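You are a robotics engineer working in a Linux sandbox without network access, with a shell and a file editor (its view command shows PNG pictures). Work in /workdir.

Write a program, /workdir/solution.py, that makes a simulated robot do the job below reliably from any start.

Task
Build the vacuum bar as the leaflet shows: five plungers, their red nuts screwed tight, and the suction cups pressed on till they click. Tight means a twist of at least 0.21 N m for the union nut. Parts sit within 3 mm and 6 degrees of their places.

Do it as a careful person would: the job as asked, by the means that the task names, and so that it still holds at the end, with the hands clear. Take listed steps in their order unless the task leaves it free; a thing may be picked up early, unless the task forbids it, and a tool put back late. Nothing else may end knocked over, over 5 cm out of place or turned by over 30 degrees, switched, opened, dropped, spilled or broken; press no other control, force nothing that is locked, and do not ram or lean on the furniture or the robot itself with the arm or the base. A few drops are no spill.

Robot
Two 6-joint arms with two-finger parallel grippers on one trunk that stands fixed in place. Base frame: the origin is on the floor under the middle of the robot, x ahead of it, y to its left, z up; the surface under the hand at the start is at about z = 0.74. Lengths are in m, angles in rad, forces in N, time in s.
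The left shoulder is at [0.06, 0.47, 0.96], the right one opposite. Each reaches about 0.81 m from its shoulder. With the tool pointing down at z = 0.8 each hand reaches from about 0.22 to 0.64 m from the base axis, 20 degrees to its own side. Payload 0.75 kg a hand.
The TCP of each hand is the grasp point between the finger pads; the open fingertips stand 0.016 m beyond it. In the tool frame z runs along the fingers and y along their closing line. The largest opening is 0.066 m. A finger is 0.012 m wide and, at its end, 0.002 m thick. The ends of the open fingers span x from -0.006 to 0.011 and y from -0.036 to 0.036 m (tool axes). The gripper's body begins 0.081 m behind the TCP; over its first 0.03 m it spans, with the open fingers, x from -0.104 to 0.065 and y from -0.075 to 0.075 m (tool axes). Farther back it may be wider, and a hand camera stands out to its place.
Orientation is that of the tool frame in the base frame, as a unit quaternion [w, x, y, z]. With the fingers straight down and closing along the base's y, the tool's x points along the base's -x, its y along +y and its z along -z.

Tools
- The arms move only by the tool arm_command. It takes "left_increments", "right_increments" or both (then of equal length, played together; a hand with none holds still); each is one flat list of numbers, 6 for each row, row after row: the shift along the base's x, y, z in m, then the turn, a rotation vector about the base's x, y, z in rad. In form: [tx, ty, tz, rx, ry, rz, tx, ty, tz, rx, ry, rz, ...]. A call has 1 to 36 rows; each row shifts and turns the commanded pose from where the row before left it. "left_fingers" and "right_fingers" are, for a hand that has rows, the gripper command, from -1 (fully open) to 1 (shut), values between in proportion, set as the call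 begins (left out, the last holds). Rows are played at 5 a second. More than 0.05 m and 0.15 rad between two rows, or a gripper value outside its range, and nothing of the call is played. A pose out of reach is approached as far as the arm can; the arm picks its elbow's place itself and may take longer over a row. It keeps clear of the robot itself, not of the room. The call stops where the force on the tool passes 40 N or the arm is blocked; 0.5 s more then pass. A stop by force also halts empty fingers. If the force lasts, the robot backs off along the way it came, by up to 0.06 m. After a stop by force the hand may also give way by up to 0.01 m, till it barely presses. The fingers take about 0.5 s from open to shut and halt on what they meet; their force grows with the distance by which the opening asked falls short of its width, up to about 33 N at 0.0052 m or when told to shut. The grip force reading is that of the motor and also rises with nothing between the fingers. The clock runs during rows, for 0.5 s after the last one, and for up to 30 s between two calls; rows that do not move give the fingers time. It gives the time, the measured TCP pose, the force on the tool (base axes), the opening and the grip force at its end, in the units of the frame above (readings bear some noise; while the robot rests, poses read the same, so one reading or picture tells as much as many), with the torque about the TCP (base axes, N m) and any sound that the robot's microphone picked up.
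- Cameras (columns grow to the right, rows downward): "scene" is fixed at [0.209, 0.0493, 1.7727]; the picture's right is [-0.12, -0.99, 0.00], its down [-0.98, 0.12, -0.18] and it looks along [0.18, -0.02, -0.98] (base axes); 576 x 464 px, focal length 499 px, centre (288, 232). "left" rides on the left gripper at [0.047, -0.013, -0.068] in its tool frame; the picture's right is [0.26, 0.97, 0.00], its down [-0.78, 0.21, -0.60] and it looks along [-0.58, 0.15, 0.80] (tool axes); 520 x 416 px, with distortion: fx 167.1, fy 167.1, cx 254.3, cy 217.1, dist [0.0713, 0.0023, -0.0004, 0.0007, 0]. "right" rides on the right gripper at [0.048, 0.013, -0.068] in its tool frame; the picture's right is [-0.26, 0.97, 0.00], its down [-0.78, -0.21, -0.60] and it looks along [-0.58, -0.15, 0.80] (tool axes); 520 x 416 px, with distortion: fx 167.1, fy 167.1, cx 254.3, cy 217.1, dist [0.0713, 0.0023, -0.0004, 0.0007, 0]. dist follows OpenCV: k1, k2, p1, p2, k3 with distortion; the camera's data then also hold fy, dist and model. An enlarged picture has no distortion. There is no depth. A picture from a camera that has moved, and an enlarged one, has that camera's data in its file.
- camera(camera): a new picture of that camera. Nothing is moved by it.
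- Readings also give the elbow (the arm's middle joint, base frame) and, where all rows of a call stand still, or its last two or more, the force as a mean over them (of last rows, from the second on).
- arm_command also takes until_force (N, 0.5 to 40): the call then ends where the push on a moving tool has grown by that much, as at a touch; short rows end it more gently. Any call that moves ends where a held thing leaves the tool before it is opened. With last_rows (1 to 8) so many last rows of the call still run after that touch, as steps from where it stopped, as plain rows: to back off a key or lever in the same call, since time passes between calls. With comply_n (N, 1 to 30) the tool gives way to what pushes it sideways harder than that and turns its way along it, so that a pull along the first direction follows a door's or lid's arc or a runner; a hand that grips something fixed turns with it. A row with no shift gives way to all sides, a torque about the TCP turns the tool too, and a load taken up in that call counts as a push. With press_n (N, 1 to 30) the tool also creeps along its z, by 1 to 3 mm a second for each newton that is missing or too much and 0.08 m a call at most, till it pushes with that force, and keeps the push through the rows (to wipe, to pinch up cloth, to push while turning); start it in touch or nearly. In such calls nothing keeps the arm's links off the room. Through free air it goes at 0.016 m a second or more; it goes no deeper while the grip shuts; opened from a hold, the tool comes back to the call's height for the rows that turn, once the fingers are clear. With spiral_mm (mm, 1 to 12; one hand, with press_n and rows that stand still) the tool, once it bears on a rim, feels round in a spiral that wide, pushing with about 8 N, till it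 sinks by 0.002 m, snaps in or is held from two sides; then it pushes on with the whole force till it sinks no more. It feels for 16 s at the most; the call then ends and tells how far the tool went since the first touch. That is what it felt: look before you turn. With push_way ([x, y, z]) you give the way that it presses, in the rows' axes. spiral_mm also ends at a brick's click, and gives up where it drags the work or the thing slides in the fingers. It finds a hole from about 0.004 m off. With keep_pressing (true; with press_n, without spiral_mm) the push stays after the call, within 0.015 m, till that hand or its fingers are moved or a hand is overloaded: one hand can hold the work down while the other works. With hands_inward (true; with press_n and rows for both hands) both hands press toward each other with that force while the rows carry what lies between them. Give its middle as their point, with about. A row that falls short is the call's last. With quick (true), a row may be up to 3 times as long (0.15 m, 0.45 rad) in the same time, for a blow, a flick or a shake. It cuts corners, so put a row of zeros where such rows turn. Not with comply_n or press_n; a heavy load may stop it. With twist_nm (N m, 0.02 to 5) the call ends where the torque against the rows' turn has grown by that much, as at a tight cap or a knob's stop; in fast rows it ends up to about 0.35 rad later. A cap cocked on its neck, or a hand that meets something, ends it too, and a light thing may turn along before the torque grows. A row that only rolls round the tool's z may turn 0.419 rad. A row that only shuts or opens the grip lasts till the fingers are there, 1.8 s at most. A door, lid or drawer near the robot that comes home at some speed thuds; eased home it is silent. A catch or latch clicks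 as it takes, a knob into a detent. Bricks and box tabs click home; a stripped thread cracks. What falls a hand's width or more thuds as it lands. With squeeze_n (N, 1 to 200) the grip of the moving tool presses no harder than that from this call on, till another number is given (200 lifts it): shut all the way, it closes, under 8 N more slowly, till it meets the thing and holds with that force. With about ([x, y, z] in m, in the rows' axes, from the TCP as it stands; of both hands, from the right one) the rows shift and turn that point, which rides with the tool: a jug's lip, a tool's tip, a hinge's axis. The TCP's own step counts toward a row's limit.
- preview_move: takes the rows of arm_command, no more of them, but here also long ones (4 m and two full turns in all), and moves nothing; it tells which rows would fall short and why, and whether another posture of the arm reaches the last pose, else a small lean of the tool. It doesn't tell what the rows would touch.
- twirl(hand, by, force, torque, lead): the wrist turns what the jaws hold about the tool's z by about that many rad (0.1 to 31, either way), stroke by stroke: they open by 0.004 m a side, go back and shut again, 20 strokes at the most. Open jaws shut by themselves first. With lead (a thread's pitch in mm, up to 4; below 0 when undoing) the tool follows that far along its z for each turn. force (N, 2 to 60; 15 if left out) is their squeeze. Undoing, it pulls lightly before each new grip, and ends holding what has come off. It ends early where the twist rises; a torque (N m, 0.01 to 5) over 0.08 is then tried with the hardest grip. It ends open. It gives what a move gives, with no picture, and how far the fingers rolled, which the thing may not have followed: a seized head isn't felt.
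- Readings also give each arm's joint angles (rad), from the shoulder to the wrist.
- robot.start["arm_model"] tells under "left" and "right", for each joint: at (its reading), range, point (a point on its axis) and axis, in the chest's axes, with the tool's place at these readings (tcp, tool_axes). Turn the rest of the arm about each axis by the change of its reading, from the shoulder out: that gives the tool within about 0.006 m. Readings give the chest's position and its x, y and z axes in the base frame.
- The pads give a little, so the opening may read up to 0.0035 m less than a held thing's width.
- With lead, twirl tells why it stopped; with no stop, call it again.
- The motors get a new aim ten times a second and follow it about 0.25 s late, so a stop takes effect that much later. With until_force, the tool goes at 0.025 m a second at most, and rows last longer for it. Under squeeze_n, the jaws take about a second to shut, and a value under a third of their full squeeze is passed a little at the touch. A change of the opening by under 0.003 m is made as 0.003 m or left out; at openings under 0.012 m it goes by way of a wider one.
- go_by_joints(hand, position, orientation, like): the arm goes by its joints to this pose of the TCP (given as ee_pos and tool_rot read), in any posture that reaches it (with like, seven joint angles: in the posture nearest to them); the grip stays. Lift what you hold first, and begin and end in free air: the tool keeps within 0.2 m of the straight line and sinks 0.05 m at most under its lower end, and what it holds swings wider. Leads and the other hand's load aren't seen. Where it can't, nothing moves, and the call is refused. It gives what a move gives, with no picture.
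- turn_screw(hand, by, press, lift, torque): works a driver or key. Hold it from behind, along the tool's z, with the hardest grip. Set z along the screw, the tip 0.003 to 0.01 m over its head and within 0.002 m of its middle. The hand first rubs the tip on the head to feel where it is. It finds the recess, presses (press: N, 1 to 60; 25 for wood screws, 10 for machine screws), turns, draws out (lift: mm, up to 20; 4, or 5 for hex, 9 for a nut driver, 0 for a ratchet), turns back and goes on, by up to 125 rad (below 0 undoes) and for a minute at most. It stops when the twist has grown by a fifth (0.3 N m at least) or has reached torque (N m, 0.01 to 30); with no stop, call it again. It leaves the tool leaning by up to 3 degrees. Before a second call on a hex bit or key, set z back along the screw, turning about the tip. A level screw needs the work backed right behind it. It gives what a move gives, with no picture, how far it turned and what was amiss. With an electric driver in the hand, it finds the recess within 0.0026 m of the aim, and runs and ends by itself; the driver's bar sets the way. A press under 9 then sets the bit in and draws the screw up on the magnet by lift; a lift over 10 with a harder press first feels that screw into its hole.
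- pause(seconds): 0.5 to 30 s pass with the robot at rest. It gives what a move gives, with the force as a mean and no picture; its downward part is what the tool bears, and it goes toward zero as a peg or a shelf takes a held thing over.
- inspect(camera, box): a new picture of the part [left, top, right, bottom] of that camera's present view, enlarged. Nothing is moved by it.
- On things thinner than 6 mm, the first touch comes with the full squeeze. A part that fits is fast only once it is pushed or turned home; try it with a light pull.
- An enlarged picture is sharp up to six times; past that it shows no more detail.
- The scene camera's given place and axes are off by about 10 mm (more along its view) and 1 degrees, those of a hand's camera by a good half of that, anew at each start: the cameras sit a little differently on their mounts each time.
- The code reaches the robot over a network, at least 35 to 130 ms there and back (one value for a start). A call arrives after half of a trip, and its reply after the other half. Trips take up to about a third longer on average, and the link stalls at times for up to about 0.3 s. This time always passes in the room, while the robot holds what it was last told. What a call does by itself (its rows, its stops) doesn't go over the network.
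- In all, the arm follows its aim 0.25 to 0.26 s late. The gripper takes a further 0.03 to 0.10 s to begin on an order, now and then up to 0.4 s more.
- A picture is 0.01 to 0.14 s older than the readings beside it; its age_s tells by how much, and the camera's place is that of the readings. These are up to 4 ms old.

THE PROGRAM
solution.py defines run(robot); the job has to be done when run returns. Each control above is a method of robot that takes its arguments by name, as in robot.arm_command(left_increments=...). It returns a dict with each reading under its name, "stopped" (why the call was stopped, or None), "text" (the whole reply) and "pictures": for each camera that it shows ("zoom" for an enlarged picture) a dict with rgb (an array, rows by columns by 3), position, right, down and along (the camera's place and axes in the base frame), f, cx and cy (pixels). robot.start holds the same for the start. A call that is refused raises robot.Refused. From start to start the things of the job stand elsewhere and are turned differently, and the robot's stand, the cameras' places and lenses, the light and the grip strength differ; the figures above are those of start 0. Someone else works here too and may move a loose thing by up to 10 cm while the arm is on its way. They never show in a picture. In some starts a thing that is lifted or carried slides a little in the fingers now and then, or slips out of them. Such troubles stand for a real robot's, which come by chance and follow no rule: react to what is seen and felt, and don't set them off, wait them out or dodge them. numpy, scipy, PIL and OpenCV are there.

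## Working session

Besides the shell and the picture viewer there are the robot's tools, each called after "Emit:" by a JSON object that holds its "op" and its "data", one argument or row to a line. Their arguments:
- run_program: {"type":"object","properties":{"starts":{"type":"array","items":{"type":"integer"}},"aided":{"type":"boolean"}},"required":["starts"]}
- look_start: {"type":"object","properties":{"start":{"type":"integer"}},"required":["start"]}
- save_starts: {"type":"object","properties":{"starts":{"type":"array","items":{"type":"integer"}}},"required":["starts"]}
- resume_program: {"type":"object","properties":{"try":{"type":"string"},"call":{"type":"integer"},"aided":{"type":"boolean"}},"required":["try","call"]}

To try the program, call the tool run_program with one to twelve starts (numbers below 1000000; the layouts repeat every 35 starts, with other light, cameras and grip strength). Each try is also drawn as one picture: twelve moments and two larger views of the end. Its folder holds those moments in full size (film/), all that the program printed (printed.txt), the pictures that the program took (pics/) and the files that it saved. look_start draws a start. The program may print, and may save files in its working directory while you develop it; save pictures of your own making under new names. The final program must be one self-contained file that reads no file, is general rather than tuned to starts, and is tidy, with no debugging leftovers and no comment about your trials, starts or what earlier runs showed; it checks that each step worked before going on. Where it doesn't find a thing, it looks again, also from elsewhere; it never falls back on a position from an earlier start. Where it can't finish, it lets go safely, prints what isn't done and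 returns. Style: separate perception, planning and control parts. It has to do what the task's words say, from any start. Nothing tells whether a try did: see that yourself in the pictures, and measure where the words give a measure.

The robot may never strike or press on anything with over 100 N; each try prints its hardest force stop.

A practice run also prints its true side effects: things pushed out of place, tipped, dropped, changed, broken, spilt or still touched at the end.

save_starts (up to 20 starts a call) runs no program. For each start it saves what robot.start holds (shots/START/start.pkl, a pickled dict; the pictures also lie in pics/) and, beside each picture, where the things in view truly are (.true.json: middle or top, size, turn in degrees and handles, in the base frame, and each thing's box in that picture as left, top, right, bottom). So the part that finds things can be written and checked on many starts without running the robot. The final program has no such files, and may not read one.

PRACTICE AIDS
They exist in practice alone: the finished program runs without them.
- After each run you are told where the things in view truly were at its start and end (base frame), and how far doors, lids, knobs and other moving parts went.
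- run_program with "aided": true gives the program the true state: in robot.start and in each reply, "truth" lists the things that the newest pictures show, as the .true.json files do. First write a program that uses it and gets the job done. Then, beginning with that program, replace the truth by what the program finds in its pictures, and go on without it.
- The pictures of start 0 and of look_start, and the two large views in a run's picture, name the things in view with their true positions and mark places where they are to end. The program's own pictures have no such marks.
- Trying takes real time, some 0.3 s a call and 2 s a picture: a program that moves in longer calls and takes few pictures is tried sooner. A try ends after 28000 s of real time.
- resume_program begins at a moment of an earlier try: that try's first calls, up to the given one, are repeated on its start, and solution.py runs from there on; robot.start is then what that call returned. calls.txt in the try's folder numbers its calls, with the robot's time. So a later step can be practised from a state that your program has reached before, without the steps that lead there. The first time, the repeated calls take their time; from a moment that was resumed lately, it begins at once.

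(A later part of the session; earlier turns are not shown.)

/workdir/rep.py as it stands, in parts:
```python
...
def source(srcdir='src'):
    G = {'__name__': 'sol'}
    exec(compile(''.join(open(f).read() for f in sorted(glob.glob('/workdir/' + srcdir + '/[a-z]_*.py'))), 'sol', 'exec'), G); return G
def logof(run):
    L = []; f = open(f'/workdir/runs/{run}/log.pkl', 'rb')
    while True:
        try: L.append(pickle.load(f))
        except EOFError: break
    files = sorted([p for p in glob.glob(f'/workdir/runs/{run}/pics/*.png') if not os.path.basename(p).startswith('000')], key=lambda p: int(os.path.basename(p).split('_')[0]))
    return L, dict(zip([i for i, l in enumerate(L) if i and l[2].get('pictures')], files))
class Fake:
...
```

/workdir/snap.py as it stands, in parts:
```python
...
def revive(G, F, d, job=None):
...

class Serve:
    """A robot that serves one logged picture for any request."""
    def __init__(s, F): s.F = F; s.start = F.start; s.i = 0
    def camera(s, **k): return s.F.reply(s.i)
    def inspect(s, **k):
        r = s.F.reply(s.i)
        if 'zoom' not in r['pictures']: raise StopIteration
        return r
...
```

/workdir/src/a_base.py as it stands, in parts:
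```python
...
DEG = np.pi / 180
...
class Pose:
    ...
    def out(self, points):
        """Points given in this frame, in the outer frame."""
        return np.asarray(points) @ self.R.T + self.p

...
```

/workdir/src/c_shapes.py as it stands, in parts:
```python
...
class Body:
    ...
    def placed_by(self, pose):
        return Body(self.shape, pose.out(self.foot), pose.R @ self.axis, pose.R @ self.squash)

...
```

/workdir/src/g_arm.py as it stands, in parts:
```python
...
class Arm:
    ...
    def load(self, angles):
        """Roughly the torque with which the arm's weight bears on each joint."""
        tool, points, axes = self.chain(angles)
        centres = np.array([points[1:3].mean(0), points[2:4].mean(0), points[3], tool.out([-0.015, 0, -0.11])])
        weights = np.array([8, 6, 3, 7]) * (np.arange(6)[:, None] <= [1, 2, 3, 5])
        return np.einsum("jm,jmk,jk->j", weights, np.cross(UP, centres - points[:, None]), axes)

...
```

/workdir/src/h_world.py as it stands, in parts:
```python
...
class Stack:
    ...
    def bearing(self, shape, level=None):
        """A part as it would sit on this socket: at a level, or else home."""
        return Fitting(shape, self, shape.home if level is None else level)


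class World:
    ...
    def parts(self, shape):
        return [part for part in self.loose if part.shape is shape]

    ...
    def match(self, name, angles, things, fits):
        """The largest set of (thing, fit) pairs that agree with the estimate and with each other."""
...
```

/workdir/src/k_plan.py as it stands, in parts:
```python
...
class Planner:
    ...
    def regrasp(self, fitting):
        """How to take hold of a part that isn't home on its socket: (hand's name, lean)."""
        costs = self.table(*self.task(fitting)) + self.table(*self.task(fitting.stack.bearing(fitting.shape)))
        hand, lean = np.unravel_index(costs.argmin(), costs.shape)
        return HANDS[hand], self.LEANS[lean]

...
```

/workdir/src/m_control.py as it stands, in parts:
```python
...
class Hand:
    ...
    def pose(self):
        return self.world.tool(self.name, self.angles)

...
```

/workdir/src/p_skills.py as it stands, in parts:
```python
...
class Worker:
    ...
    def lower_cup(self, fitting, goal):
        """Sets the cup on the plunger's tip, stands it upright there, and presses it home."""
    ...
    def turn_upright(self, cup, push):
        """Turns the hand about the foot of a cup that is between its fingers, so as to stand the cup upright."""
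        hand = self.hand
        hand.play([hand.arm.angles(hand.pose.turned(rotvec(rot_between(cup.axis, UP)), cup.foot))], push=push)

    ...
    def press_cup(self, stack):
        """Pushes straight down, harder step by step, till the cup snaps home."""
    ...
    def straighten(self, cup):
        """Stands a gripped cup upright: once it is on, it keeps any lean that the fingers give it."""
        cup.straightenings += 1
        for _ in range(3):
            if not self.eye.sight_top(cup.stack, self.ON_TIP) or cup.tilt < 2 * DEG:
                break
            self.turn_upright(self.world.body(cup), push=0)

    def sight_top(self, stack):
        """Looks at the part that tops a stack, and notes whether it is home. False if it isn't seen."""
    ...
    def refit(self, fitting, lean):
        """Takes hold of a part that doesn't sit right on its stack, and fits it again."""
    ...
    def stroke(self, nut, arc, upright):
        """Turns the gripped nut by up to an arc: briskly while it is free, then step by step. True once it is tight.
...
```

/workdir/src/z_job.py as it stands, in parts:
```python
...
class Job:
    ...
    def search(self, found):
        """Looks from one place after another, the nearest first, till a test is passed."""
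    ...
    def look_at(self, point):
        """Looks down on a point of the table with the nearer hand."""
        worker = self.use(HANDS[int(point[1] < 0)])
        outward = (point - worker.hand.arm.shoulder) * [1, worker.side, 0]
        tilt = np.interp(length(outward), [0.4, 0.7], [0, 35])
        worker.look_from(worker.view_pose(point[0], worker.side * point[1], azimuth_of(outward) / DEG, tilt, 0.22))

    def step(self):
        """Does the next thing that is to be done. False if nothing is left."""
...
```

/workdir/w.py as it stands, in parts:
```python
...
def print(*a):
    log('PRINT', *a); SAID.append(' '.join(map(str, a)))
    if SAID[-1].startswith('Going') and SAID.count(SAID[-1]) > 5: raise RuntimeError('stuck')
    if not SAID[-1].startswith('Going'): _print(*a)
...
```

```bash
cd /workdir && cat > tmp/smoke.py <<'E'
from rep import *
from snap import *
import traceback, functools
G=source('src'); DEG=G['DEG']
run='017_start1'; F=Fake(run); S=pickle.load(open(f'tmp/snap_{run}.pkl','rb'))
class Mock(Serve):
    class Refused(Exception): pass
    heard=''
    def arm_command(s,**k): return dict(s.last, stopped=None, text='', heard=s.heard)
    def camera(s,**k): return {'pictures':s.start['pictures']}
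def attempt(name,f):
    try: print(name, f())
    except G['Mishap'] as e: print(name,'Mishap',e)
    except Exception: traceback.print_exc()
def fresh(d):
    R=Mock(F); job,k,args=revive(G,R,d); R.i=d['pic']; R.last={**F.start,**d['reply']}; return R,job,k,args
d=[d for d in S if d['kind']=='sight' and d['held'] and d['held'][0]=='cup'][2]
for heard in ('','snap'):
    R,job,k,(st,*_)=fresh(d); R.heard=heard
    closing=G['azimuth_of'](k.hand.pose.R[:,1]); goal=functools.partial(k.fitting_pose,st,closing); fit=st.bearing(G['CUP'])
    attempt('lower',lambda:k.lower_cup(fit,goal)); attempt('press',lambda:k.press_cup(st))
    attempt('upright',lambda:k.turn_upright(k.hand.held.placed_by(k.hand.pose),1))
d=[d for d in S if d['kind']=='sight_top' and d['pic']==689][0]
R,job,k,(st,*_)=fresh(d); cup=st.parts[-1]
attempt('straighten',lambda:k.straighten(cup)); attempt('top',lambda:(k.sight_top(st),cup.fast,cup.tilt))
R.last[k.name+'_finger_gap']=0.028
attempt('refit',lambda:k.refit(cup,job.planner.regrasp(cup)[1]))
attempt('stroke',lambda:k.stroke(st.parts[1],1.0,True)); st.parts[1].turned=18.3;attempt('stroke',lambda:k.stroke(st.parts[1],1.0,False))
attempt('look_at',lambda:job.look_at(np.array([.5,.1,.74])))
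attempt('ground',lambda:np.unique(job.planner.ground)[:4])
attempt('finish',job.finish); attempt('outcome',job.outcome)
E
sed -i 's/class Serve:/class Serve:\n    class Refused(Exception): pass/' snap.py; ./py tmp/smoke.py
```

```text
lower False
press False
upright None
lower False
press True
upright None
straighten None
top (True, False, 0.10631776391984869)
refit None
stroke False
stroke False
look_at None
ground [-1.  -0.5  0.   0. ]
finish None
outcome Not done: 0 plungers aren't in, 0 nuts aren't tight, 2 cups aren't on straight.
```

```bash
cd /workdir && rm -rf tmp/src_v5 && cp -r src tmp/src_v5
```

```text
(no output)
```

Emit:
{"op": "run_program", "data": {
  "starts": [2,5,6,7,8,10,11,12,13,14,15,16],
  "aided": true
}}

```text
start 2: the program ran to its end; ended at 1950 s after 1438 calls; force stops 0; side effects: none; picture: runs/019_start2/film.png
truly, at the start (base frame, m): vacuum bar middle [0.515, -0.079, 0.773], turned -84.0 degrees; spring plunger middle [0.419, 0.011, 0.769], turned 26.0 degrees; spring plunger middle [0.424, -0.028, 0.769], turned -96.0 degrees; spring plunger middle [0.327, 0.128, 0.769], turned 114.0 degrees; spring plunger middle [0.602, 0.208, 0.769], turned 23.0 degrees; spring plunger middle [0.473, 0.265, 0.769], turned 65.0 degrees; union nut middle [0.416, 0.275, 0.747], turned -153.0 degrees; suction cup middle [0.366, -0.344, 0.752], turned 137.0 degrees; union nut middle [0.332, -0.25, 0.747], turned 54.0 degrees; suction cup middle [0.507, -0.401, 0.752], turned 141.0 degrees; union nut middle [0.27, -0.138, 0.747], turned 60.0 degrees; suction cup middle [0.271, -0.331, 0.752], turned 8.0 degrees; union nut middle [0.277, 0.032, 0.747], turned -25.0 degrees; suction cup middle [0.353, -0.115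, 0.752], turned 30.0 degrees; union nut middle [0.653, -0.327, 0.747], turned -103.0 degrees; suction cup middle [0.303, -0.414, 0.752], turned -82.0 degrees
truly, at the end (base frame, m): vacuum bar middle [0.495, -0.085, 0.773], turned -86.0 degrees; spring plunger middle [0.505, -0.225, 0.819], turned 5.0 degrees; spring plunger middle [0.5, -0.156, 0.819], turned -108.0 degrees; spring plunger middle [0.494, -0.085, 0.819], turned 78.0 degrees; spring plunger middle [0.49, -0.016, 0.819], turned -7.0 degrees; union nut middle [0.485, 0.054, 0.807], turned -32.0 degrees; suction cup middle [0.5, -0.156, 0.853], turned -164.0 degrees; union nut middle [0.505, -0.225, 0.807], turned -46.0 degrees; suction cup middle [0.49, -0.016, 0.852], turned -134.0 degrees; union nut middle [0.5, -0.155, 0.807], turned -79.0 degrees; suction cup middle [0.505, -0.225, 0.853], turned -7.0 degrees; union nut middle [0.495, -0.085, 0.807], turned 151.0 degrees; suction cup middle [0.485, 0.054, 0.853], turned 66.0 degrees; union nut middle [0.49, -0.015, 0.807], turned -56.0 degrees; suction cup middle [0.494, -0.085, 0.852], turned -61.0 degrees
Done: all plungers are in, their nuts tight and their cups on.
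7 mishaps

start 5: the program ran to its end; ended at 1124 s after 802 calls; force stops 0; side effects: none; picture: runs/019_start5/film.png
truly, at the start (base frame, m): vacuum bar middle [0.499, 0.082, 0.773], turned -91.0 degrees; spring plunger middle [0.324, 0.203, 0.769], turned 14.0 degrees; spring plunger middle [0.644, 0.182, 0.769], turned 132.0 degrees; spring plunger middle [0.54, 0.401, 0.769], turned -173.0 degrees; spring plunger middle [0.675, 0.247, 0.769], turned -128.0 degrees; spring plunger middle [0.581, -0.03, 0.769], turned -58.0 degrees; union nut middle [0.637, 0.122, 0.747], turned -172.0 degrees; suction cup middle [0.313, 0.031, 0.752], turned 6.0 degrees; union nut middle [0.412, 0.097, 0.747], turned -85.0 degrees; suction cup middle [0.564, -0.172, 0.752], turned -104.0 degrees; union nut middle [0.433, -0.161, 0.747], turned -64.0 degrees; suction cup middle [0.628, -0.141, 0.752], turned -10.0 degrees; union nut middle [0.404, 0.219, 0.747], turned -146.0 degrees; suction cup middle [0.545, -0.243, 0.752], turned -27.0 degrees; union nut middle [0.638, -0.071, 0.747], turned -73.0 degrees; suction cup middle [0.599, -0.232, 0.752], turned -12.0 degrees
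truly, at the end (base frame, m): vacuum bar middle [0.481, 0.088, 0.773], turned -91.0 degrees; spring plunger middle [0.481, 0.019, 0.819], turned 112.0 degrees; spring plunger middle [0.481, 0.088, 0.819], turned -153.0 degrees; union nut middle [0.481, 0.088, 0.807], turned 132.0 degrees; suction cup middle [0.482, 0.158, 0.853], turned 41.0 degrees; union nut middle [0.482, 0.228, 0.807], turned -152.0 degrees; suction cup middle [0.48, -0.051, 0.853], turned -95.0 degrees; union nut middle [0.48, -0.052, 0.807], turned -108.0 degrees; suction cup middle [0.481, 0.088, 0.853], turned -15.0 degrees; union nut middle [0.482, 0.158, 0.807], turned 60.0 degrees; suction cup middle [0.482, 0.228, 0.852], turned 37.0 degrees; union nut middle [0.481, 0.018, 0.807], turned -98.0 degrees; suction cup middle [0.481, 0.019, 0.852], turned 8.0 degrees; plunger holder middle [0.468, 0.353, 0.748], turned -90.0 degrees
Done: all plungers are in, their nuts tight and their cups on.
1 mishaps

start 6: the program ran to its end; ended at 1389 s after 1028 calls; force stops 0; side effects: none; picture: runs/019_start6/film.png
truly, at the start (base frame, m): vacuum bar middle [0.428, 0.081, 0.773], turned 92.0 degrees; spring plunger middle [0.681, 0.303, 0.769], turned -103.0 degrees; spring plunger middle [0.604, 0.414, 0.769], turned 8.0 degrees; spring plunger middle [0.629, 0.356, 0.769], turned -163.0 degrees; spring plunger middle [0.572, 0.08, 0.769], turned 120.0 degrees; spring plunger middle [0.261, 0.288, 0.769], turned -105.0 degrees; union nut middle [0.246, 0.34, 0.747], turned -87.0 degrees; suction cup middle [0.374, -0.218, 0.752], turned -110.0 degrees; union nut middle [0.555, 0.18, 0.747], turned 34.0 degrees; suction cup middle [0.324, -0.276, 0.752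], turned -31.0 degrees; union nut middle [0.519, -0.081, 0.747], turned 171.0 degrees; suction cup middle [0.535, -0.193, 0.752], turned 114.0 degrees; union nut middle [0.303, -0.02, 0.747], turned 10.0 degrees; suction cup middle [0.435, -0.193, 0.752], turned 79.0 degrees; union nut middle [0.322, 0.149, 0.747], turned -178.0 degrees; suction cup middle [0.5, -0.255, 0.752], turned -61.0 degrees
truly, at the end (base frame, m): vacuum bar middle [0.408, 0.087, 0.773], turned 91.0 degrees; spring plunger middle [0.41, 0.017, 0.819], turned -136.0 degrees; spring plunger middle [0.407, 0.157, 0.819], turned -37.0 degrees; spring plunger middle [0.405, 0.227, 0.819], turned 165.0 degrees; spring plunger middle [0.412, -0.053, 0.819], turned 103.0 degrees; spring plunger middle [0.409, 0.087, 0.819], turned -97.0 degrees; union nut middle [0.405, 0.227, 0.807], turned -9.0 degrees; suction cup middle [0.408, 0.087, 0.853], turned -173.0 degrees; union nut middle [0.41, 0.017, 0.807], turned -105.0 degrees; suction cup middle [0.41, 0.017, 0.853], turned 83.0 degrees; union nut middle [0.412, -0.053, 0.807], turned 157.0 degrees; suction cup middle [0.412, -0.053, 0.853], turned 139.0 degrees; union nut middle [0.408, 0.087, 0.807], turned 16.0 degrees; suction cup middle [0.405, 0.227, 0.853], turned -160.0 degrees; union nut middle [0.407, 0.157, 0.807], turned -75.0 degrees; suction cup middle [0.407, 0.156, 0.853], turned 153.0 degrees
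Done: all plungers are in, their nuts tight and their cups on.
6 mishaps

start 7: the program ran to its end; ended at 1334 s after 968 calls; force stops 0; side effects: none; picture: runs/019_start7/film.png
truly, at the start (base frame, m): vacuum bar middle [0.418, 0.117, 0.773], turned -85.0 degrees; spring plunger middle [0.306, 0.049, 0.769], turned -127.0 degrees; spring plunger middle [0.585, 0.241, 0.769], turned -102.0 degrees; spring plunger middle [0.546, 0.205, 0.769], turned -176.0 degrees; spring plunger middle [0.571, 0.117, 0.769], turned 96.0 degrees; spring plunger middle [0.565, 0.43, 0.769], turned -26.0 degrees; union nut middle [0.253, 0.202, 0.747], turned 108.0 degrees; suction cup middle [0.339, -0.203, 0.752], turned -131.0 degrees; union nut middle [0.279, 0.131, 0.747], turned 7.0 degrees; suction cup middle [0.437, -0.175, 0.752], turned -58.0 degrees; union nut middle [0.275, -0.009, 0.747], turned 22.0 degrees; suction cup middle [0.534, 0.045, 0.752], turned -58.0 degrees; union nut middle [0.521, 0.138, 0.747], turned 154.0 degrees; suction cup middle [0.495, -0.144, 0.752], turned -40.0 degrees; union nut middle [0.257, -0.218, 0.747], turned -120.0 degrees; suction cup middle [0.614, -0.223, 0.752], turned 133.0 degrees
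truly, at the end (base frame, m): vacuum bar middle [0.398, 0.12, 0.773], turned -86.0 degrees; spring plunger middle [0.403, 0.05, 0.819], turned -137.0 degrees; spring plunger middle [0.392, 0.189, 0.819], turned 173.0 degrees; spring plunger middle [0.398, 0.12, 0.819], turned 81.0 degrees; union nut middle [0.388, 0.259, 0.807], turned 121.0 degrees; suction cup middle [0.403, 0.05, 0.853], turned 179.0 degrees; union nut middle [0.403, 0.05, 0.807], turned 68.0 degrees; suction cup middle [0.409, -0.02, 0.853], turned -36.0 degrees; union nut middle [0.398, 0.12, 0.807], turned 21.0 degrees; suction cup middle [0.393, 0.189, 0.853], turned -67.0 degrees; union nut middle [0.393, 0.189, 0.807], turned 34.0 degrees; suction cup middle [0.387, 0.259, 0.853], turned -129.0 degrees; union nut middle [0.409, -0.02, 0.807], turned 98.0 degrees; suction cup middle [0.398, 0.12, 0.853], turned -154.0 degrees; plunger holder middle [0.418, 0.353, 0.748], turned -90.0 degrees
Done: all plungers are in, their nuts tight and their cups on.
4 mishaps

start 8: the program ran to its end; ended at 1442 s after 989 calls; force stops 0; side effects: none; picture: runs/019_start8/film.png
truly, at the start (base frame, m): vacuum bar middle [0.484, 0.019, 0.773], turned -89.0 degrees; spring plunger middle [0.282, 0.315, 0.769], turned 49.0 degrees; spring plunger middle [0.62, 0.37, 0.769], turned -98.0 degrees; spring plunger middle [0.54, 0.364, 0.769], turned 102.0 degrees; spring plunger middle [0.585, 0.217, 0.769], turned 155.0 degrees; spring plunger middle [0.325, 0.086, 0.769], turned -128.0 degrees; union nut middle [0.339, 0.017, 0.747], turned -3.0 degrees; suction cup middle [0.445, -0.252, 0.752], turned -90.0 degrees; union nut middle [0.366, -0.13, 0.747], turned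 173.0 degrees; suction cup middle [0.599, -0.05, 0.752], turned 108.0 degrees; union nut middle [0.435, -0.202, 0.747], turned 110.0 degrees; suction cup middle [0.601, -0.152, 0.752], turned 67.0 degrees; union nut middle [0.362, -0.196, 0.747], turned 64.0 degrees; suction cup middle [0.387, -0.024, 0.752], turned 90.0 degrees; union nut middle [0.398, 0.055, 0.747], turned -96.0 degrees; suction cup middle [0.576, 0.08, 0.752], turned 54.0 degrees
truly, at the end (base frame, m): vacuum bar middle [0.47, 0.023, 0.773], turned -88.0 degrees; spring plunger middle [0.463, 0.163, 0.819], turned 59.0 degrees; spring plunger middle [0.47, 0.023, 0.819], turned -127.0 degrees; spring plunger middle [0.467, 0.093, 0.819], turned 94.0 degrees; spring plunger middle [0.472, -0.047, 0.819], turned 177.0 degrees; spring plunger middle [0.475, -0.117, 0.819], turned -153.0 degrees; union nut middle [0.467, 0.093, 0.807], turned -6.0 degrees; suction cup middle [0.475, -0.117, 0.852], turned -77.0 degrees; union nut middle [0.473, -0.047, 0.807], turned 112.0 degrees; suction cup middle [0.47, 0.023, 0.853], turned 126.0 degrees; union nut middle [0.47, 0.023, 0.807], turned 34.0 degrees; suction cup middle [0.467, 0.093, 0.853], turned -83.0 degrees; union nut middle [0.476, -0.117, 0.807], turned 32.0 degrees; suction cup middle [0.472, -0.047, 0.852], turned 83.0 degrees; union nut middle [0.463, 0.163, 0.807], turned -135.0 degrees; suction cup middle [0.463, 0.163, 0.852], turned 53.0 degrees
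Done: all plungers are in, their nuts tight and their cups on.
3 mishaps

start 10: the program ran to its end; ended at 1210 s after 879 calls; force stops 0; side effects: none; picture: runs/019_start10/film.png
truly, at the start (base frame, m): vacuum bar middle [0.483, 0.084, 0.773], turned -89.0 degrees; spring plunger middle [0.306, 0.089, 0.769], turned 85.0 degrees; spring plunger middle [0.367, 0.426, 0.769], turned 10.0 degrees; spring plunger middle [0.316, 0.01, 0.769], turned 163.0 degrees; spring plunger middle [0.712, 0.421, 0.769], turned -82.0 degrees; spring plunger middle [0.379, 0.259, 0.769], turned -44.0 degrees; union nut middle [0.58, 0.059, 0.747], turned 161.0 degrees; suction cup middle [0.354, -0.238, 0.752], turned -46.0 degrees; union nut middle [0.604, 0.267, 0.747], turned 36.0 degrees; suction cup middle [0.391, -0.038, 0.752], turned 148.0 degrees; union nut middle [0.52, -0.158, 0.747], turned 160.0 degrees; suction cup middle [0.592, -0.034, 0.752], turned 166.0 degrees; union nut middle [0.596, -0.093, 0.747], turned -49.0 degrees; suction cup middle [0.468, -0.14, 0.752], turned 86.0 degrees; union nut middle [0.324, -0.043, 0.747], turned 112.0 degrees; suction cup middle [0.652, -0.197, 0.752], turned -155.0 degrees
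truly, at the end (base frame, m): vacuum bar middle [0.46, 0.094, 0.773], turned -88.0 degrees; spring plunger middle [0.46, 0.094, 0.819], turned 87.0 degrees; spring plunger middle [0.454, 0.234, 0.819], turned -17.0 degrees; spring plunger middle [0.465, -0.046, 0.819], turned 130.0 degrees; spring plunger middle [0.462, 0.025, 0.819], turned -117.0 degrees; spring plunger middle [0.457, 0.165, 0.819], turned -60.0 degrees; union nut middle [0.46, 0.094, 0.807], turned 133.0 degrees; suction cup middle [0.465, -0.045, 0.853], turned -97.0 degrees; union nut middle [0.454, 0.234, 0.807], turned 9.0 degrees; suction cup middle [0.454, 0.234, 0.853], turned 139.0 degrees; union nut middle [0.465, -0.045, 0.807], turned 154.0 degrees; suction cup middle [0.457, 0.164, 0.852], turned -171.0 degrees; union nut middle [0.463, 0.024, 0.807], turned -77.0 degrees; suction cup middle [0.462, 0.025, 0.852], turned 56.0 degrees; union nut middle [0.457, 0.164, 0.807], turned 120.0 degrees; suction cup middle [0.46, 0.094, 0.852], turned -153.0 degrees
Done: all plungers are in, their nuts tight and their cups on.
1 mishaps

start 11: the program ran to its end; ended at 1261 s after 958 calls; force stops 0; side effects: none; picture: runs/019_start11/film.png
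truly, at the start (base frame, m): vacuum bar middle [0.467, 0.058, 0.773], turned 87.0 degrees; spring plunger middle [0.377, 0.226, 0.769], turned 136.0 degrees; spring plunger middle [0.606, 0.219, 0.769], turned -64.0 degrees; spring plunger middle [0.292, 0.064, 0.769], turned 92.0 degrees; spring plunger middle [0.692, 0.243, 0.769], turned -31.0 degrees; spring plunger middle [0.661, 0.343, 0.769], turned 85.0 degrees; union nut middle [0.622, 0.117, 0.747], turned -73.0 degrees; suction cup middle [0.287, -0.267, 0.752], turned 28.0 degrees; union nut middle [0.609, -0.041, 0.747], turned 5.0 degrees; suction cup middle [0.326, -0.176, 0.752], turned 95.0 degrees; union nut middle [0.366, 0.161, 0.747], turned 94.0 degrees; suction cup middle [0.535, -0.263, 0.752], turned -60.0 degrees; union nut middle [0.596, -0.128, 0.747], turned 53.0 degrees; suction cup middle [0.317, -0.003, 0.752], turned 180.0 degrees; union nut middle [0.584, 0.047, 0.747], turned -153.0 degrees; suction cup middle [0.454, -0.263, 0.752], turned -76.0 degrees
truly, at the end (base frame, m): vacuum bar middle [0.45, 0.062, 0.773], turned 89.0 degrees; spring plunger middle [0.452, 0.131, 0.819], turned 141.0 degrees; spring plunger middle [0.454, 0.202, 0.819], turned -77.0 degrees; spring plunger middle [0.448, -0.078, 0.819], turned 72.0 degrees; spring plunger middle [0.449, -0.008, 0.819], turned -69.0 degrees; spring plunger middle [0.451, 0.062, 0.819], turned 45.0 degrees; union nut middle [0.45, 0.062, 0.807], turned -48.0 degrees; suction cup middle [0.448, -0.078, 0.853], turned 114.0 degrees; union nut middle [0.449, -0.008, 0.807], turned -42.0 degrees; suction cup middle [0.452, 0.131, 0.853], turned 91.0 degrees; union nut middle [0.454, 0.202, 0.807], turned 99.0 degrees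; suction cup middle [0.451, 0.062, 0.852], turned 24.0 degrees; union nut middle [0.447, -0.078, 0.807], turned 34.0 degrees; suction cup middle [0.454, 0.202, 0.852], turned -36.0 degrees; union nut middle [0.452, 0.132, 0.807], turned 62.0 degrees; suction cup middle [0.449, -0.008, 0.853], turned -7.0 degrees
Done: all plungers are in, their nuts tight and their cups on.
4 mishaps

start 12: the program ran to its end; ended at 1154 s after 822 calls; force stops 0; side effects: none; picture: runs/019_start12/film.png
truly, at the start (base frame, m): vacuum bar middle [0.487, -0.02, 0.773], turned 88.0 degrees; spring plunger middle [0.394, -0.091, 0.769], turned 27.0 degrees; spring plunger middle [0.324, 0.143, 0.769], turned -44.0 degrees; spring plunger middle [0.661, 0.139, 0.769], turned -18.0 degrees; spring plunger middle [0.599, 0.26, 0.769], turned 8.0 degrees; spring plunger middle [0.297, 0.217, 0.769], turned 62.0 degrees; union nut middle [0.363, -0.207, 0.747], turned -110.0 degrees; suction cup middle [0.584, -0.334, 0.752], turned -117.0 degrees; union nut middle [0.514, -0.242, 0.747], turned -126.0 degrees; suction cup middle [0.491, -0.316, 0.752], turned -110.0 degrees; union nut middle [0.389, 0.022, 0.747], turned 29.0 degrees; suction cup middle [0.439, -0.246, 0.752], turned -97.0 degrees; union nut middle [0.338, -0.07, 0.747], turned 122.0 degrees; suction cup middle [0.297, -0.276, 0.752], turned -51.0 degrees; union nut middle [0.577, -0.134, 0.747], turned -27.0 degrees; suction cup middle [0.577, 0.014, 0.752], turned -115.0 degrees
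truly, at the end (base frame, m): vacuum bar middle [0.458, -0.018, 0.773], turned 88.0 degrees; spring plunger middle [0.453, -0.157, 0.819], turned 28.0 degrees; spring plunger middle [0.456, -0.088, 0.819], turned -55.0 degrees; union nut middle [0.456, -0.088, 0.807], turned -166.0 degrees; suction cup middle [0.461, 0.052, 0.853], turned -120.0 degrees; union nut middle [0.454, -0.158, 0.807], turned -97.0 degrees; suction cup middle [0.453, -0.157, 0.852], turned -99.0 degrees; union nut middle [0.463, 0.122, 0.807], turned 1.0 degrees; suction cup middle [0.459, -0.017, 0.852], turned -127.0 degrees; union nut middle [0.461, 0.052, 0.807], turned 101.0 degrees; suction cup middle [0.456, -0.088, 0.853], turned -52.0 degrees; union nut middle [0.458, -0.018, 0.807], turned -57.0 degrees; suction cup middle [0.463, 0.123, 0.853], turned -135.0 degrees
Done: all plungers are in, their nuts tight and their cups on.
2 mishaps

start 13: the program ran to its end; ended at 1390 s after 1045 calls; force stops 0; side effects: none; picture: runs/019_start13/film.png
truly, at the start (base frame, m): vacuum bar middle [0.515, 0.118, 0.773], turned -90.0 degrees; spring plunger middle [0.501, 0.342, 0.769], turned -104.0 degrees; spring plunger middle [0.331, 0.169, 0.769], turned -73.0 degrees; spring plunger middle [0.423, 0.315, 0.769], turned 85.0 degrees; spring plunger middle [0.344, 0.47, 0.769], turned -149.0 degrees; spring plunger middle [0.412, 0.465, 0.769], turned 17.0 degrees; union nut middle [0.386, 0.175, 0.747], turned 103.0 degrees; suction cup middle [0.436, 0.176, 0.752], turned 168.0 degrees; union nut middle [0.352, 0.269, 0.747], turned 14.0 degrees; suction cup middle [0.696, -0.194, 0.752], turned -118.0 degrees; union nut middle [0.605, 0.208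, 0.747], turned 5.0 degrees; suction cup middle [0.614, 0.113, 0.752], turned -41.0 degrees; union nut middle [0.506, -0.11, 0.747], turned -30.0 degrees; suction cup middle [0.33, -0.024, 0.752], turned 11.0 degrees; union nut middle [0.656, -0.124, 0.747], turned 171.0 degrees; suction cup middle [0.404, -0.089, 0.752], turned 34.0 degrees
truly, at the end (base frame, m): vacuum bar middle [0.5, 0.117, 0.773], turned -91.0 degrees; spring plunger middle [0.501, 0.117, 0.819], turned 43.0 degrees; spring plunger middle [0.503, 0.257, 0.819], turned 172.0 degrees; spring plunger middle [0.502, 0.186, 0.819], turned -20.0 degrees; union nut middle [0.503, 0.257, 0.807], turned 81.0 degrees; suction cup middle [0.503, 0.257, 0.853], turned -59.0 degrees; union nut middle [0.502, 0.187, 0.807], turned -63.0 degrees; suction cup middle [0.499, 0.046, 0.853], turned -88.0 degrees; union nut middle [0.5, 0.117, 0.807], turned -13.0 degrees; suction cup middle [0.501, 0.117, 0.853], turned -21.0 degrees; union nut middle [0.497, -0.023, 0.807], turned -77.0 degrees; suction cup middle [0.502, 0.186, 0.853], turned -5.0 degrees; union nut middle [0.499, 0.047, 0.807], turned 36.0 degrees; suction cup middle [0.497, -0.023, 0.852], turned 64.0 degrees; plunger holder middle [0.468, 0.403, 0.748], turned -90.0 degrees
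Done: all plungers are in, their nuts tight and their cups on.
3 mishaps

start 14: the program ran to its end; ended at 1011 s after 736 calls; force stops 0; side effects: none; picture: runs/019_start14/film.png
truly, at the start (base frame, m): vacuum bar middle [0.5, 0.229, 0.773], turned -89.0 degrees; spring plunger middle [0.352, 0.353, 0.769], turned 143.0 degrees; spring plunger middle [0.58, 0.258, 0.769], turned 49.0 degrees; spring plunger middle [0.624, 0.228, 0.769], turned -32.0 degrees; spring plunger middle [0.638, 0.457, 0.769], turned 114.0 degrees; spring plunger middle [0.624, 0.565, 0.769], turned -134.0 degrees; union nut middle [0.353, 0.231, 0.747], turned 44.0 degrees; suction cup middle [0.578, -0.163, 0.752], turned 163.0 degrees; union nut middle [0.344, 0.564, 0.747], turned 111.0 degrees; suction cup middle [0.509, -0.056, 0.752], turned 15.0 degrees; union nut middle [0.412, 0.271, 0.747], turned -111.0 degrees; suction cup middle [0.62, 0.04, 0.752], turned 32.0 degrees; union nut middle [0.361, 0.15, 0.747], turned -30.0 degrees; suction cup middle [0.441, -0.054, 0.752], turned 103.0 degrees; union nut middle [0.352, -0.077, 0.747], turned 10.0 degrees; suction cup middle [0.3, -0.003, 0.752], turned 131.0 degrees
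truly, at the end (base frame, m): vacuum bar middle [0.469, 0.236, 0.773], turned -92.0 degrees; spring plunger middle [0.469, 0.236, 0.819], turned 40.0 degrees; union nut middle [0.469, 0.236, 0.807], turned 6.0 degrees; suction cup middle [0.464, 0.096, 0.853], turned 151.0 degrees; union nut middle [0.466, 0.166, 0.807], turned -25.0 degrees; suction cup middle [0.467, 0.167, 0.853], turned 60.0 degrees; union nut middle [0.475, 0.376, 0.807], turned -156.0 degrees; suction cup middle [0.469, 0.236, 0.853], turned 138.0 degrees; union nut middle [0.472, 0.306, 0.807], turned -95.0 degrees; suction cup middle [0.472, 0.306, 0.852], turned 143.0 degrees; union nut middle [0.463, 0.096, 0.807], turned -165.0 degrees; suction cup middle [0.476, 0.376, 0.852], turned 171.0 degrees; plunger holder middle [0.468, 0.453, 0.748], turned -90.0 degrees
Done: all plungers are in, their nuts tight and their cups on.
1 mishaps

start 15: the program ran to its end; ended at 1452 s after 1085 calls; force stops 0; side effects: none; picture: runs/019_start15/film.png
truly, at the start (base frame, m): vacuum bar middle [0.463, 0.019, 0.773], turned -90.0 degrees; spring plunger middle [0.324, 0.167, 0.769], turned 166.0 degrees; spring plunger middle [0.549, 0.09, 0.769], turned 4.0 degrees; spring plunger middle [0.374, 0.006, 0.769], turned -36.0 degrees; spring plunger middle [0.302, 0.26, 0.769], turned 12.0 degrees; spring plunger middle [0.664, 0.159, 0.769], turned 83.0 degrees; union nut middle [0.315, 0.006, 0.747], turned -172.0 degrees; suction cup middle [0.499, -0.298, 0.752], turned -114.0 degrees; union nut middle [0.579, -0.209, 0.747], turned 62.0 degrees; suction cup middle [0.303, -0.114, 0.752], turned 30.0 degrees; union nut middle [0.366, -0.222, 0.747], turned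 120.0 degrees; suction cup middle [0.416, -0.306, 0.752], turned 53.0 degrees; union nut middle [0.37, 0.123, 0.747], turned 99.0 degrees; suction cup middle [0.637, -0.187, 0.752], turned 165.0 degrees; union nut middle [0.554, 0.021, 0.747], turned -30.0 degrees; suction cup middle [0.691, -0.315, 0.752], turned -134.0 degrees
truly, at the end (base frame, m): vacuum bar middle [0.448, 0.02, 0.773], turned -93.0 degrees; spring plunger middle [0.452, 0.09, 0.819], turned -171.0 degrees; spring plunger middle [0.441, -0.119, 0.819], turned -52.0 degrees; spring plunger middle [0.456, 0.16, 0.819], turned 2.0 degrees; spring plunger middle [0.444, -0.049, 0.819], turned 0.0 degrees; union nut middle [0.456, 0.16, 0.807], turned 25.0 degrees; suction cup middle [0.444, -0.049, 0.852], turned -91.0 degrees; union nut middle [0.444, -0.05, 0.807], turned 110.0 degrees; suction cup middle [0.456, 0.16, 0.853], turned 170.0 degrees; union nut middle [0.441, -0.12, 0.807], turned 86.0 degrees; suction cup middle [0.441, -0.119, 0.853], turned 76.0 degrees; union nut middle [0.452, 0.09, 0.807], turned -177.0 degrees; suction cup middle [0.449, 0.02, 0.853], turned -167.0 degrees; union nut middle [0.448, 0.02, 0.807], turned -63.0 degrees; suction cup middle [0.453, 0.09, 0.853], turned 5.0 degrees; plunger holder middle [0.468, 0.253, 0.748], turned -90.0 degrees
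Done: all plungers are in, their nuts tight and their cups on.
4 mishaps

start 16: the program ran to its end; ended at 1201 s after 869 calls; force stops 0; side effects: none; picture: runs/019_start16/film.png
truly, at the start (base frame, m): vacuum bar middle [0.485, 0.037, 0.773], turned -91.0 degrees; spring plunger middle [0.671, 0.283, 0.769], turned -141.0 degrees; spring plunger middle [0.601, 0.157, 0.769], turned -117.0 degrees; spring plunger middle [0.292, 0.312, 0.769], turned -50.0 degrees; spring plunger middle [0.307, 0.156, 0.769], turned 145.0 degrees; spring plunger middle [0.57, 0.08, 0.769], turned 118.0 degrees; union nut middle [0.352, -0.036, 0.747], turned -62.0 degrees; suction cup middle [0.644, -0.252, 0.752], turned 91.0 degrees; union nut middle [0.389, 0.186, 0.747], turned -41.0 degrees; suction cup middle [0.502, -0.197, 0.752], turned -158.0 degrees; union nut middle [0.595, 0.029, 0.747], turned -76.0 degrees; suction cup middle [0.351, 0.023, 0.752], turned 17.0 degrees; union nut middle [0.37, 0.099, 0.747], turned -165.0 degrees; suction cup middle [0.581, -0.157, 0.752], turned -86.0 degrees; union nut middle [0.288, 0.098, 0.747], turned -162.0 degrees; suction cup middle [0.363, -0.225, 0.752], turned -67.0 degrees
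truly, at the end (base frame, m): vacuum bar middle [0.469, 0.038, 0.773], turned -91.0 degrees; spring plunger middle [0.47, 0.108, 0.819], turned -170.0 degrees; spring plunger middle [0.469, 0.038, 0.819], turned -138.0 degrees; spring plunger middle [0.466, -0.102, 0.819], turned 99.0 degrees; union nut middle [0.467, -0.032, 0.807], turned -93.0 degrees; suction cup middle [0.469, 0.038, 0.852], turned 135.0 degrees; union nut middle [0.472, 0.178, 0.807], turned -128.0 degrees; suction cup middle [0.466, -0.102, 0.853], turned -174.0 degrees; union nut middle [0.466, -0.102, 0.807], turned -104.0 degrees; suction cup middle [0.472, 0.178, 0.852], turned 32.0 degrees; union nut middle [0.469, 0.038, 0.807], turned 177.0 degrees; suction cup middle [0.468, -0.032, 0.853], turned -72.0 degrees; union nut middle [0.47, 0.108, 0.807], turned 66.0 degrees; suction cup middle [0.47, 0.108, 0.853], turned -5.0 degrees; plunger holder middle [0.468, 0.303, 0.748], turned -90.0 degrees
Done: all plungers are in, their nuts tight and their cups on.
1 mishaps
```

```bash
cd /workdir && for s in 2 5 6 7 8 10 11 12 13 14 15 16; do echo "$s: $(grep PRINT runs/019_start$s/out.txt | grep Going | sed 's/PRINT Going on after: //' | tr '\n' ' ')"; done; cat > an_end.py <<'E'
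# true end state of cups (last seen tilt, z), nuts past angle
from rep import *
for run in sys.argv[1:]:
    L,_=logof(run); last={}; bars=[]
    for i,(n,k,r) in enumerate(L):
        if not r.get('pictures'): continue
        for t in r.get('truth') or []:
            if t['name']=='vacuum bar': bar=t; bars.append((i,t['centre'],t['yaw']))
        for t in r.get('truth') or []:
            if t['name'] in('suction cup','union nut','spring plunger') and t['centre'][2]>.8:
                a=np.radians(bar['yaw']%180); u=np.array([np.cos(a),np.sin(a)]); d=np.subtract(t['centre'],bar['centre'])[:2]; n=round(d@u/.07)
                if np.linalg.norm(d-n*.07*u)<.01: last[t['name'],n]=t
    print(run[4:],*[n[:3]+' '+','.join('%d/%d'%(last[n,k]['tilt'],round(last[n,k]['centre'][2]*1000)%100) if (n,k) in last else '--' for k in range(-2,3)) for n in ('suction cup','union nut','spring plunger')],'bar %.0f'%(1000*np.linalg.norm(np.subtract(bars[-1][1],bars[0][1]))))
E
./py an_end.py $(cd runs; ls -d 019_*)
```

```text
2: [228] a nut wouldn't go on [1010] a cup wouldn't go on [1077] a cup wouldn't go on [1159] a cup wouldn't go on [1234] a cup wouldn't go on [1355] a cup wouldn't go on 
5: 
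6: [340] lost sight of the socket [495] lost sight of the socket [643] a cup isn't where it was [757] a cup wouldn't go on [988] a cup wouldn't go on 
7: [257] a nut isn't where it was [651] a cup wouldn't go on [814] a cup wouldn't go on 
8: [720] a cup wouldn't go on [822] the bar isn't where it was 
10: 
11: [336] a nut isn't where it was [757] a cup wouldn't go on [847] a cup wouldn't go on 
12: [415] the left arm stopped: stopped in row 2 (left hand): the held thing left the tool; the commanded pose is now the measured one 
13: [531] the bar isn't where it was [1002] a cup isn't where it was 
14: 
15: [600] a nut doesn't go down its thread [939] a cup wouldn't go on [1045] a cup wouldn't go on 
16: 
start10 suc 1/53,0/52,0/52,0/52,1/53 uni 0/7,0/7,0/7,0/7,0/7 spr 0/19,0/19,0/19,0/19,0/19 bar 25
start11 suc 0/53,1/53,0/52,1/53,0/52 uni 0/7,0/7,0/7,0/7,0/7 spr 0/19,0/19,0/19,0/19,0/19 bar 17
start12 suc 0/52,0/53,0/52,0/53,0/53 uni 0/7,0/7,0/7,0/7,0/7 spr 0/19,0/19,0/19,0/19,0/19 bar 29
start13 suc 0/52,1/53,1/53,0/53,2/53 uni 0/7,0/7,0/7,0/7,0/7 spr 0/19,0/19,0/19,0/19,0/19 bar 15
start14 suc 1/53,1/53,1/53,0/52,0/52 uni 0/7,0/7,0/7,0/7,0/7 spr 0/19,0/19,0/19,0/19,0/19 bar 32
start15 suc 0/53,0/52,1/53,1/53,2/53 uni 0/7,0/7,0/7,0/7,0/7 spr 0/19,0/19,0/19,0/19,0/19 bar 15
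start16 suc 0/53,1/53,0/52,0/53,0/52 uni 0/7,0/7,0/7,0/7,0/7 spr 0/19,0/19,0/19,0/19,0/19 bar 16
start2 suc 1/53,1/53,0/52,0/52,1/53 uni 0/7,0/7,0/7,0/7,0/7 spr 0/19,0/19,0/19,0/19,0/19 bar 21
start5 suc 2/53,0/52,1/53,1/53,0/52 uni 0/7,0/7,0/7,0/7,0/7 spr 0/19,0/19,0/19,0/19,0/19 bar 19
start6 suc 0/53,1/53,1/53,0/53,1/53 uni 0/7,0/7,0/7,0/7,0/7 spr 0/19,0/19,0/19,0/19,0/19 bar 21
start7 suc 0/53,1/53,1/53,1/53,1/53 uni 0/7,0/7,0/7,0/7,0/7 spr 0/19,0/19,0/19,0/19,0/19 bar 20
start8 suc 0/52,0/52,1/53,1/53,0/52 uni 0/7,0/7,0/7,0/7,0/7 spr 0/19,0/19,0/19,0/19,0/19 bar 15
```

```bash
cd /workdir && cat > tmp/t15.py <<'E'
import re,sys
for run in sys.argv[1:]:
    L=open(f'runs/{run}/out.txt').read().split('\n'); row=''
    for k,l in enumerate(L):
        m=re.match(r'\[(\d+)\]\s+(.*)',l)
        if not m: continue
        i,s=int(m[1]),m[2]
        if re.match(r'[lr]\.fit\(Stack\(\d,2',s):
            if 'X' in row: print(row)
            row='%s %d %s:'%(run[9:],i,s[0]); first=True
        if 'sight_held' in s and row.endswith(':'): row+=' lean '+re.search(r'axis \[(\S+)',s)[1]
        if s.startswith('line_up -> False'): row+=' off'
        if 'cup_on_tip' in s:
            a=[float(x) for x in re.search(r'aside \[(.*?)\]',s)[1].split()]; row+=' (%.1f,%.1f)'%((a[0]**2+a[1]**2)**.5,a[2])
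        if s.startswith('press_cup ->'): row+='P'+s[13]
        if "cup wouldn't" in s: row+=' X'
    if 'X' in row: print(row)
E
./py tmp/t15.py $(cd runs; ls -d 019_*)
```

```text
11 689 l: lean -0.2 (0.2,58.1) (0.2,58.9) (0.4,57.9) (0.5,59.9) (0.4,58.1) (0.4,59.5) (0.4,58.2) (0.7,60.5) (0.4,58.1) (0.7,60.5) (0.2,58.0) (0.5,59.1) X
11 779 l: lean -5.0 (0.2,57.8) (0.6,60.5) (0.3,58.2) (0.9,61.4) (0.6,58.5) (0.7,59.8) (0.4,58.3) (0.5,60.0) (0.3,58.3) (0.5,59.5) (0.3,58.3) (0.7,60.0) X
15 891 l: lean 14.8 (0.7,58.9) (1.0,58.8) off (1.1,58.6) (1.1,61.0) off (1.1,60.2) X
15 986 r: lean 28.6 off (0.5,58.5) (0.6,60.7) (0.3,59.1) (3.4,56.7) (1.8,58.8) (2.2,57.7) (0.5,56.0)PF X
2 950 r: lean 4.6 (0.5,58.8) (0.7,59.2) (0.6,58.6) (0.8,59.7) (0.7,59.1) (0.8,58.8) (0.6,58.5) (1.0,61.0) X
2 1029 r: lean 9.5 off (0.5,59.2) (0.4,58.7) (0.7,59.9) (1.6,60.2) off (0.6,58.7) X
2 1095 r: lean 9.6 (0.6,58.5) (0.5,59.2) (0.6,58.7) (0.4,58.4) (0.8,59.3) (0.7,58.5) (0.7,59.2) (0.6,58.8) (0.5,58.6) (1.7,61.6) X
2 1179 r: lean 19.0 (0.6,58.7) (0.7,60.2) (0.5,58.7) (0.6,60.1) (0.5,58.7) off (2.6,60.0) (1.7,59.9) X
2 1295 r: lean 24.5 (0.6,58.6) (1.1,60.6) (0.5,58.4) (0.4,59.7) (2.4,59.2) (0.3,59.8) (0.3,59.1) (0.8,58.7) X
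6 702 r: lean 14.7 (1.1,59.7) (0.9,58.8) (0.4,58.6) (0.8,59.5) off (1.9,59.8) (0.3,58.6) (0.6,60.0) X
6 920 r: lean 9.5 (0.1,58.3) (0.2,59.4) (0.4,58.5) (0.7,61.0) (0.4,57.8) (0.4,60.3) (0.1,58.3) (0.3,59.4) (0.2,58.3) (0.4,59.2) (0.2,58.2) (0.1,59.0) X
7 596 r: lean 14.5 (0.3,58.9) (0.5,58.6) (0.6,59.3) (0.5,58.6) (0.7,60.8) off (0.5,58.8) (2.1,59.1) X
7 760 l: lean 4.6 (0.4,57.5) (0.3,59.8) off (0.7,58.4) (0.7,61.9) (0.8,58.0) (1.1,60.8) off (0.6,58.2) (0.4,61.3) X
8 665 r: lean 15.4 (0.7,58.7) (0.8,60.6) (0.8,59.1) (0.9,59.1) off (0.8,59.1) (0.9,58.7) (1.3,60.3) X
```

```bash
cd /workdir && awk -F'[][]' '$2>=696 && $2<=712' runs/019_start11/out.txt | cut -c1-175; sed -i "s/if 'X' in row: print(row)/if row and ('X' in row)==(sys.argv[1]=='X'): print(row)/; s/for run in sys.argv\[1:\]/for run in sys.argv[2:]/" tmp/t15.py; ./py tmp/t15.py o 019_start11 019_start5 019_start10 019_start14 019_start16
```

```text
[696]   . l t936 n8 p [455.1 194.3 859.7] e [1.5 -0.1 3.7] az 65 F [-2.1 2.0 7.1] T 0.05 gap 26.8    
[697]   . l t936 n2 p [455.2 194.2 859.7]  az 65 F [-1.2 0.6 9.0] T 0.05 gap 26.3    squeeze_n=200
[697]   l.stand_cup(Stack(4,2))
[698]    l.sight_held(.,(Stack(4,2))) -> True pinch [-0.2 0.2 -0.5] axis [4.0 -1.3] sq 0.00 tilt [2.6 -2.8] 0.65/0.76
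[698]    sight Stack(4,2) True 0.71/0.67 rel [-0.3 0.6 -71.6] chg [0.5 -0.1 0.4]
[698]    l.cup_on_tip(Stack(4,2),0.0587) -> True aside [-0.2 0.1 58.1]
[699]    . l t938 n1 p [454.4 194.5 860.1] e [0.3 -0.3 0.8] az 65 F [6.0 -4.7 -0.8] T -0.03 gap 26.3    
[700]    l.sight_held(.,(Stack(4,2))) -> True pinch [-0.2 0.2 -0.5] axis [4.5 -1.3] sq 0.00 tilt [0.7 -0.5] 0.67/0.76
[700]    sight Stack(4,2) True 0.73/0.69 rel [0.2 0.1 -72.4] chg [-0.0 -0.2 0.0]
[700]    l.cup_on_tip(Stack(4,2),0.0587) -> False aside [-0.2 0.1 58.9]
[700]   stand_cup -> False 
[701]   . l t940 n1 p [454.1 194.8 860.3] e [-0.3 -0.1 0.2] az 65 F [-2.7 2.5 -1.6] T 0.00 gap 26.3    
[702]   . l t941 n3 p [454.0 194.8 860.5]  az 65 F [-4.9 3.9 -0.7] T 0.02 gap 26.5    squeeze_n=12
[702]  lower_cup -> False 
[702]  l.line_up(Stack(4,2),.)
[703]   . l t942 n3 p [455.2 194.6 874.5] e [0.7 0.4 0.6] az 65 F [0.1 -0.7 -6.0] T -0.03 gap 26.5    
[704]   l.sight_held(.,(Stack(4,2))) -> True pinch [-0.1 0.2 -0.6] axis [4.9 -1.3] sq 0.00 tilt [0.0 -0.1] 0.68/0.78
[704]   sight Stack(4,2) True 0.68/0.92 rel [-0.5 0.2 -86.8] chg [0.1 -0.0 -0.0]
[705]   . l t944 n2 p [454.2 193.8 864.1] e [0.2 -1.0 -0.8] az 65 F [1.1 -0.4 2.9] T -0.00 gap 26.5    
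[706]   l.sight_held(.,(Stack(4,2))) -> True pinch [-0.1 0.2 -0.6] axis [4.9 -1.3] sq 0.00 tilt [0.4 0.2] 0.67/0.78
[706]   sight Stack(4,2) True 0.71/0.76 rel [0.4 0.8 -76.4] chg [-0.1 -0.2 -0.1]
[706]  line_up -> True 
[706]  l.lower_cup(Fit(cup,4,51.5),.)
[707]   . l t946 n7 p [456.1 194.1 859.6] e [1.5 0.5 4.2] az 65 F [1.2 0.3 8.9] T 0.08 gap 26.5    
[708]   . l t947 n2 p [455.9 194.2 858.6]  az 65 F [-3.6 2.9 7.8] T 0.04 gap 26.3    squeeze_n=200
[708]   l.stand_cup(Stack(4,2))
[709]    l.sight_held(.,(Stack(4,2))) -> True pinch [0.4 0.2 -1.0] axis [10.1 -1.3] sq 0.00 tilt [4.2 -2.2] 0.70/0.75
[709]    sight Stack(4,2) True 0.72/0.70 rel [-1.1 0.7 -71.0] chg [0.1 0.2 -0.1]
[709]    l.cup_on_tip(Stack(4,2),0.0587) -> True aside [-0.3 0.2 57.9]
[710]    . l t949 n1 p [454.6 194.5 860.6] e [-0.2 -0.2 1.9] az 65 F [6.8 -4.4 -0.4] T 0.03 gap 26.3    
[711]    l.sight_held(.,(Stack(4,2))) -> True pinch [0.5 0.1 -1.0] axis [10.2 -1.3] sq 0.00 tilt [0.2 -0.1] 0.70/0.75
[711]    sight Stack(4,2) True 0.71/0.74 rel [0.0 0.2 -73.0] chg [-0.1 -0.1 -0.1]
[711]    l.cup_on_tip(Stack(4,2),0.0587) -> False aside [-0.5 0.2 59.9]
[711]   stand_cup -> False 
[712]   . l t950 n1 p [454.5 194.5 860.6] e [-0.2 -0.1 -0.1] az 65 F [1.6 -1.4 -1.9] T 0.00 gap 26.3    
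11 620 r: lean 9.7 (0.8,57.0)PT
11 646 r: lean 24.1 off (0.4,59.9) (0.1,58.2)PT
11 869 l: lean -0.3 (0.4,57.0) (0.5,57.7)PT
11 898 r: lean -5.0 (0.6,58.0)PT
11 926 l: lean 34.2 (0.1,58.1) (0.2,59.8) (0.4,57.6)PT
5 626 r: lean 20.0 (0.7,56.9) (0.8,58.1)PT
5 654 r: lean 9.7 (0.1,58.4) (0.1,59.3) (0.1,57.6)PT
5 692 l: lean -0.5 (0.2,56.7)PT
5 736 l: lean -0.1 (0.5,58.4) (0.6,59.9) (0.3,57.9) (0.7,58.1)PT
5 779 r: lean 33.6 (0.4,58.6)PT
10 663 r: lean 19.3 (0.3,57.5) (0.2,58.2)PT
10 693 r: lean 9.7 (0.4,59.2) (0.4,58.6) (0.6,59.4) (0.2,58.3) (0.2,58.4)PT
10 743 l: lean -0.5 (0.5,58.2) (0.9,60.6) (0.4,57.6) (0.5,57.5)PT
10 783 l: lean 14.7 (0.1,57.8) (0.2,59.6) (0.1,57.6) (0.1,59.0) (0.2,57.9)PT
10 833 r: lean 33.9 (1.7,59.8) (2.3,59.3) (1.1,59.3) (0.5,57.6)PT
14 570 l: lean -0.3 (0.1,58.1) (0.2,59.8) (0.3,58.1) (0.3,57.7)PT
14 608 l: lean 19.8 (0.4,57.7) (0.8,57.9)PT
14 637 r: lean 34.4 off (0.6,58.1)PT
14 673 l: lean 33.5 (0.5,58.4) (0.5,60.2) (0.4,58.3) (0.4,58.4)PT
14 715 l: lean 39.8 (0.4,58.2)PT
16 665 r: lean 9.2 (0.4,57.7) (0.2,59.3) (0.4,58.7)PT
16 702 r: lean 24.8 (0.6,58.6) (0.4,59.5) (0.6,59.2) (0.4,58.5) (0.5,59.6) (0.4,59.4) (0.2,58.3)PT
16 773 r: lean -0.5 (0.2,58.1)PT
16 804 l: lean 0.7 (0.4,56.6) (0.4,57.1)PT
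16 850 l: lean -0.5 (0.1,57.9)PT
```

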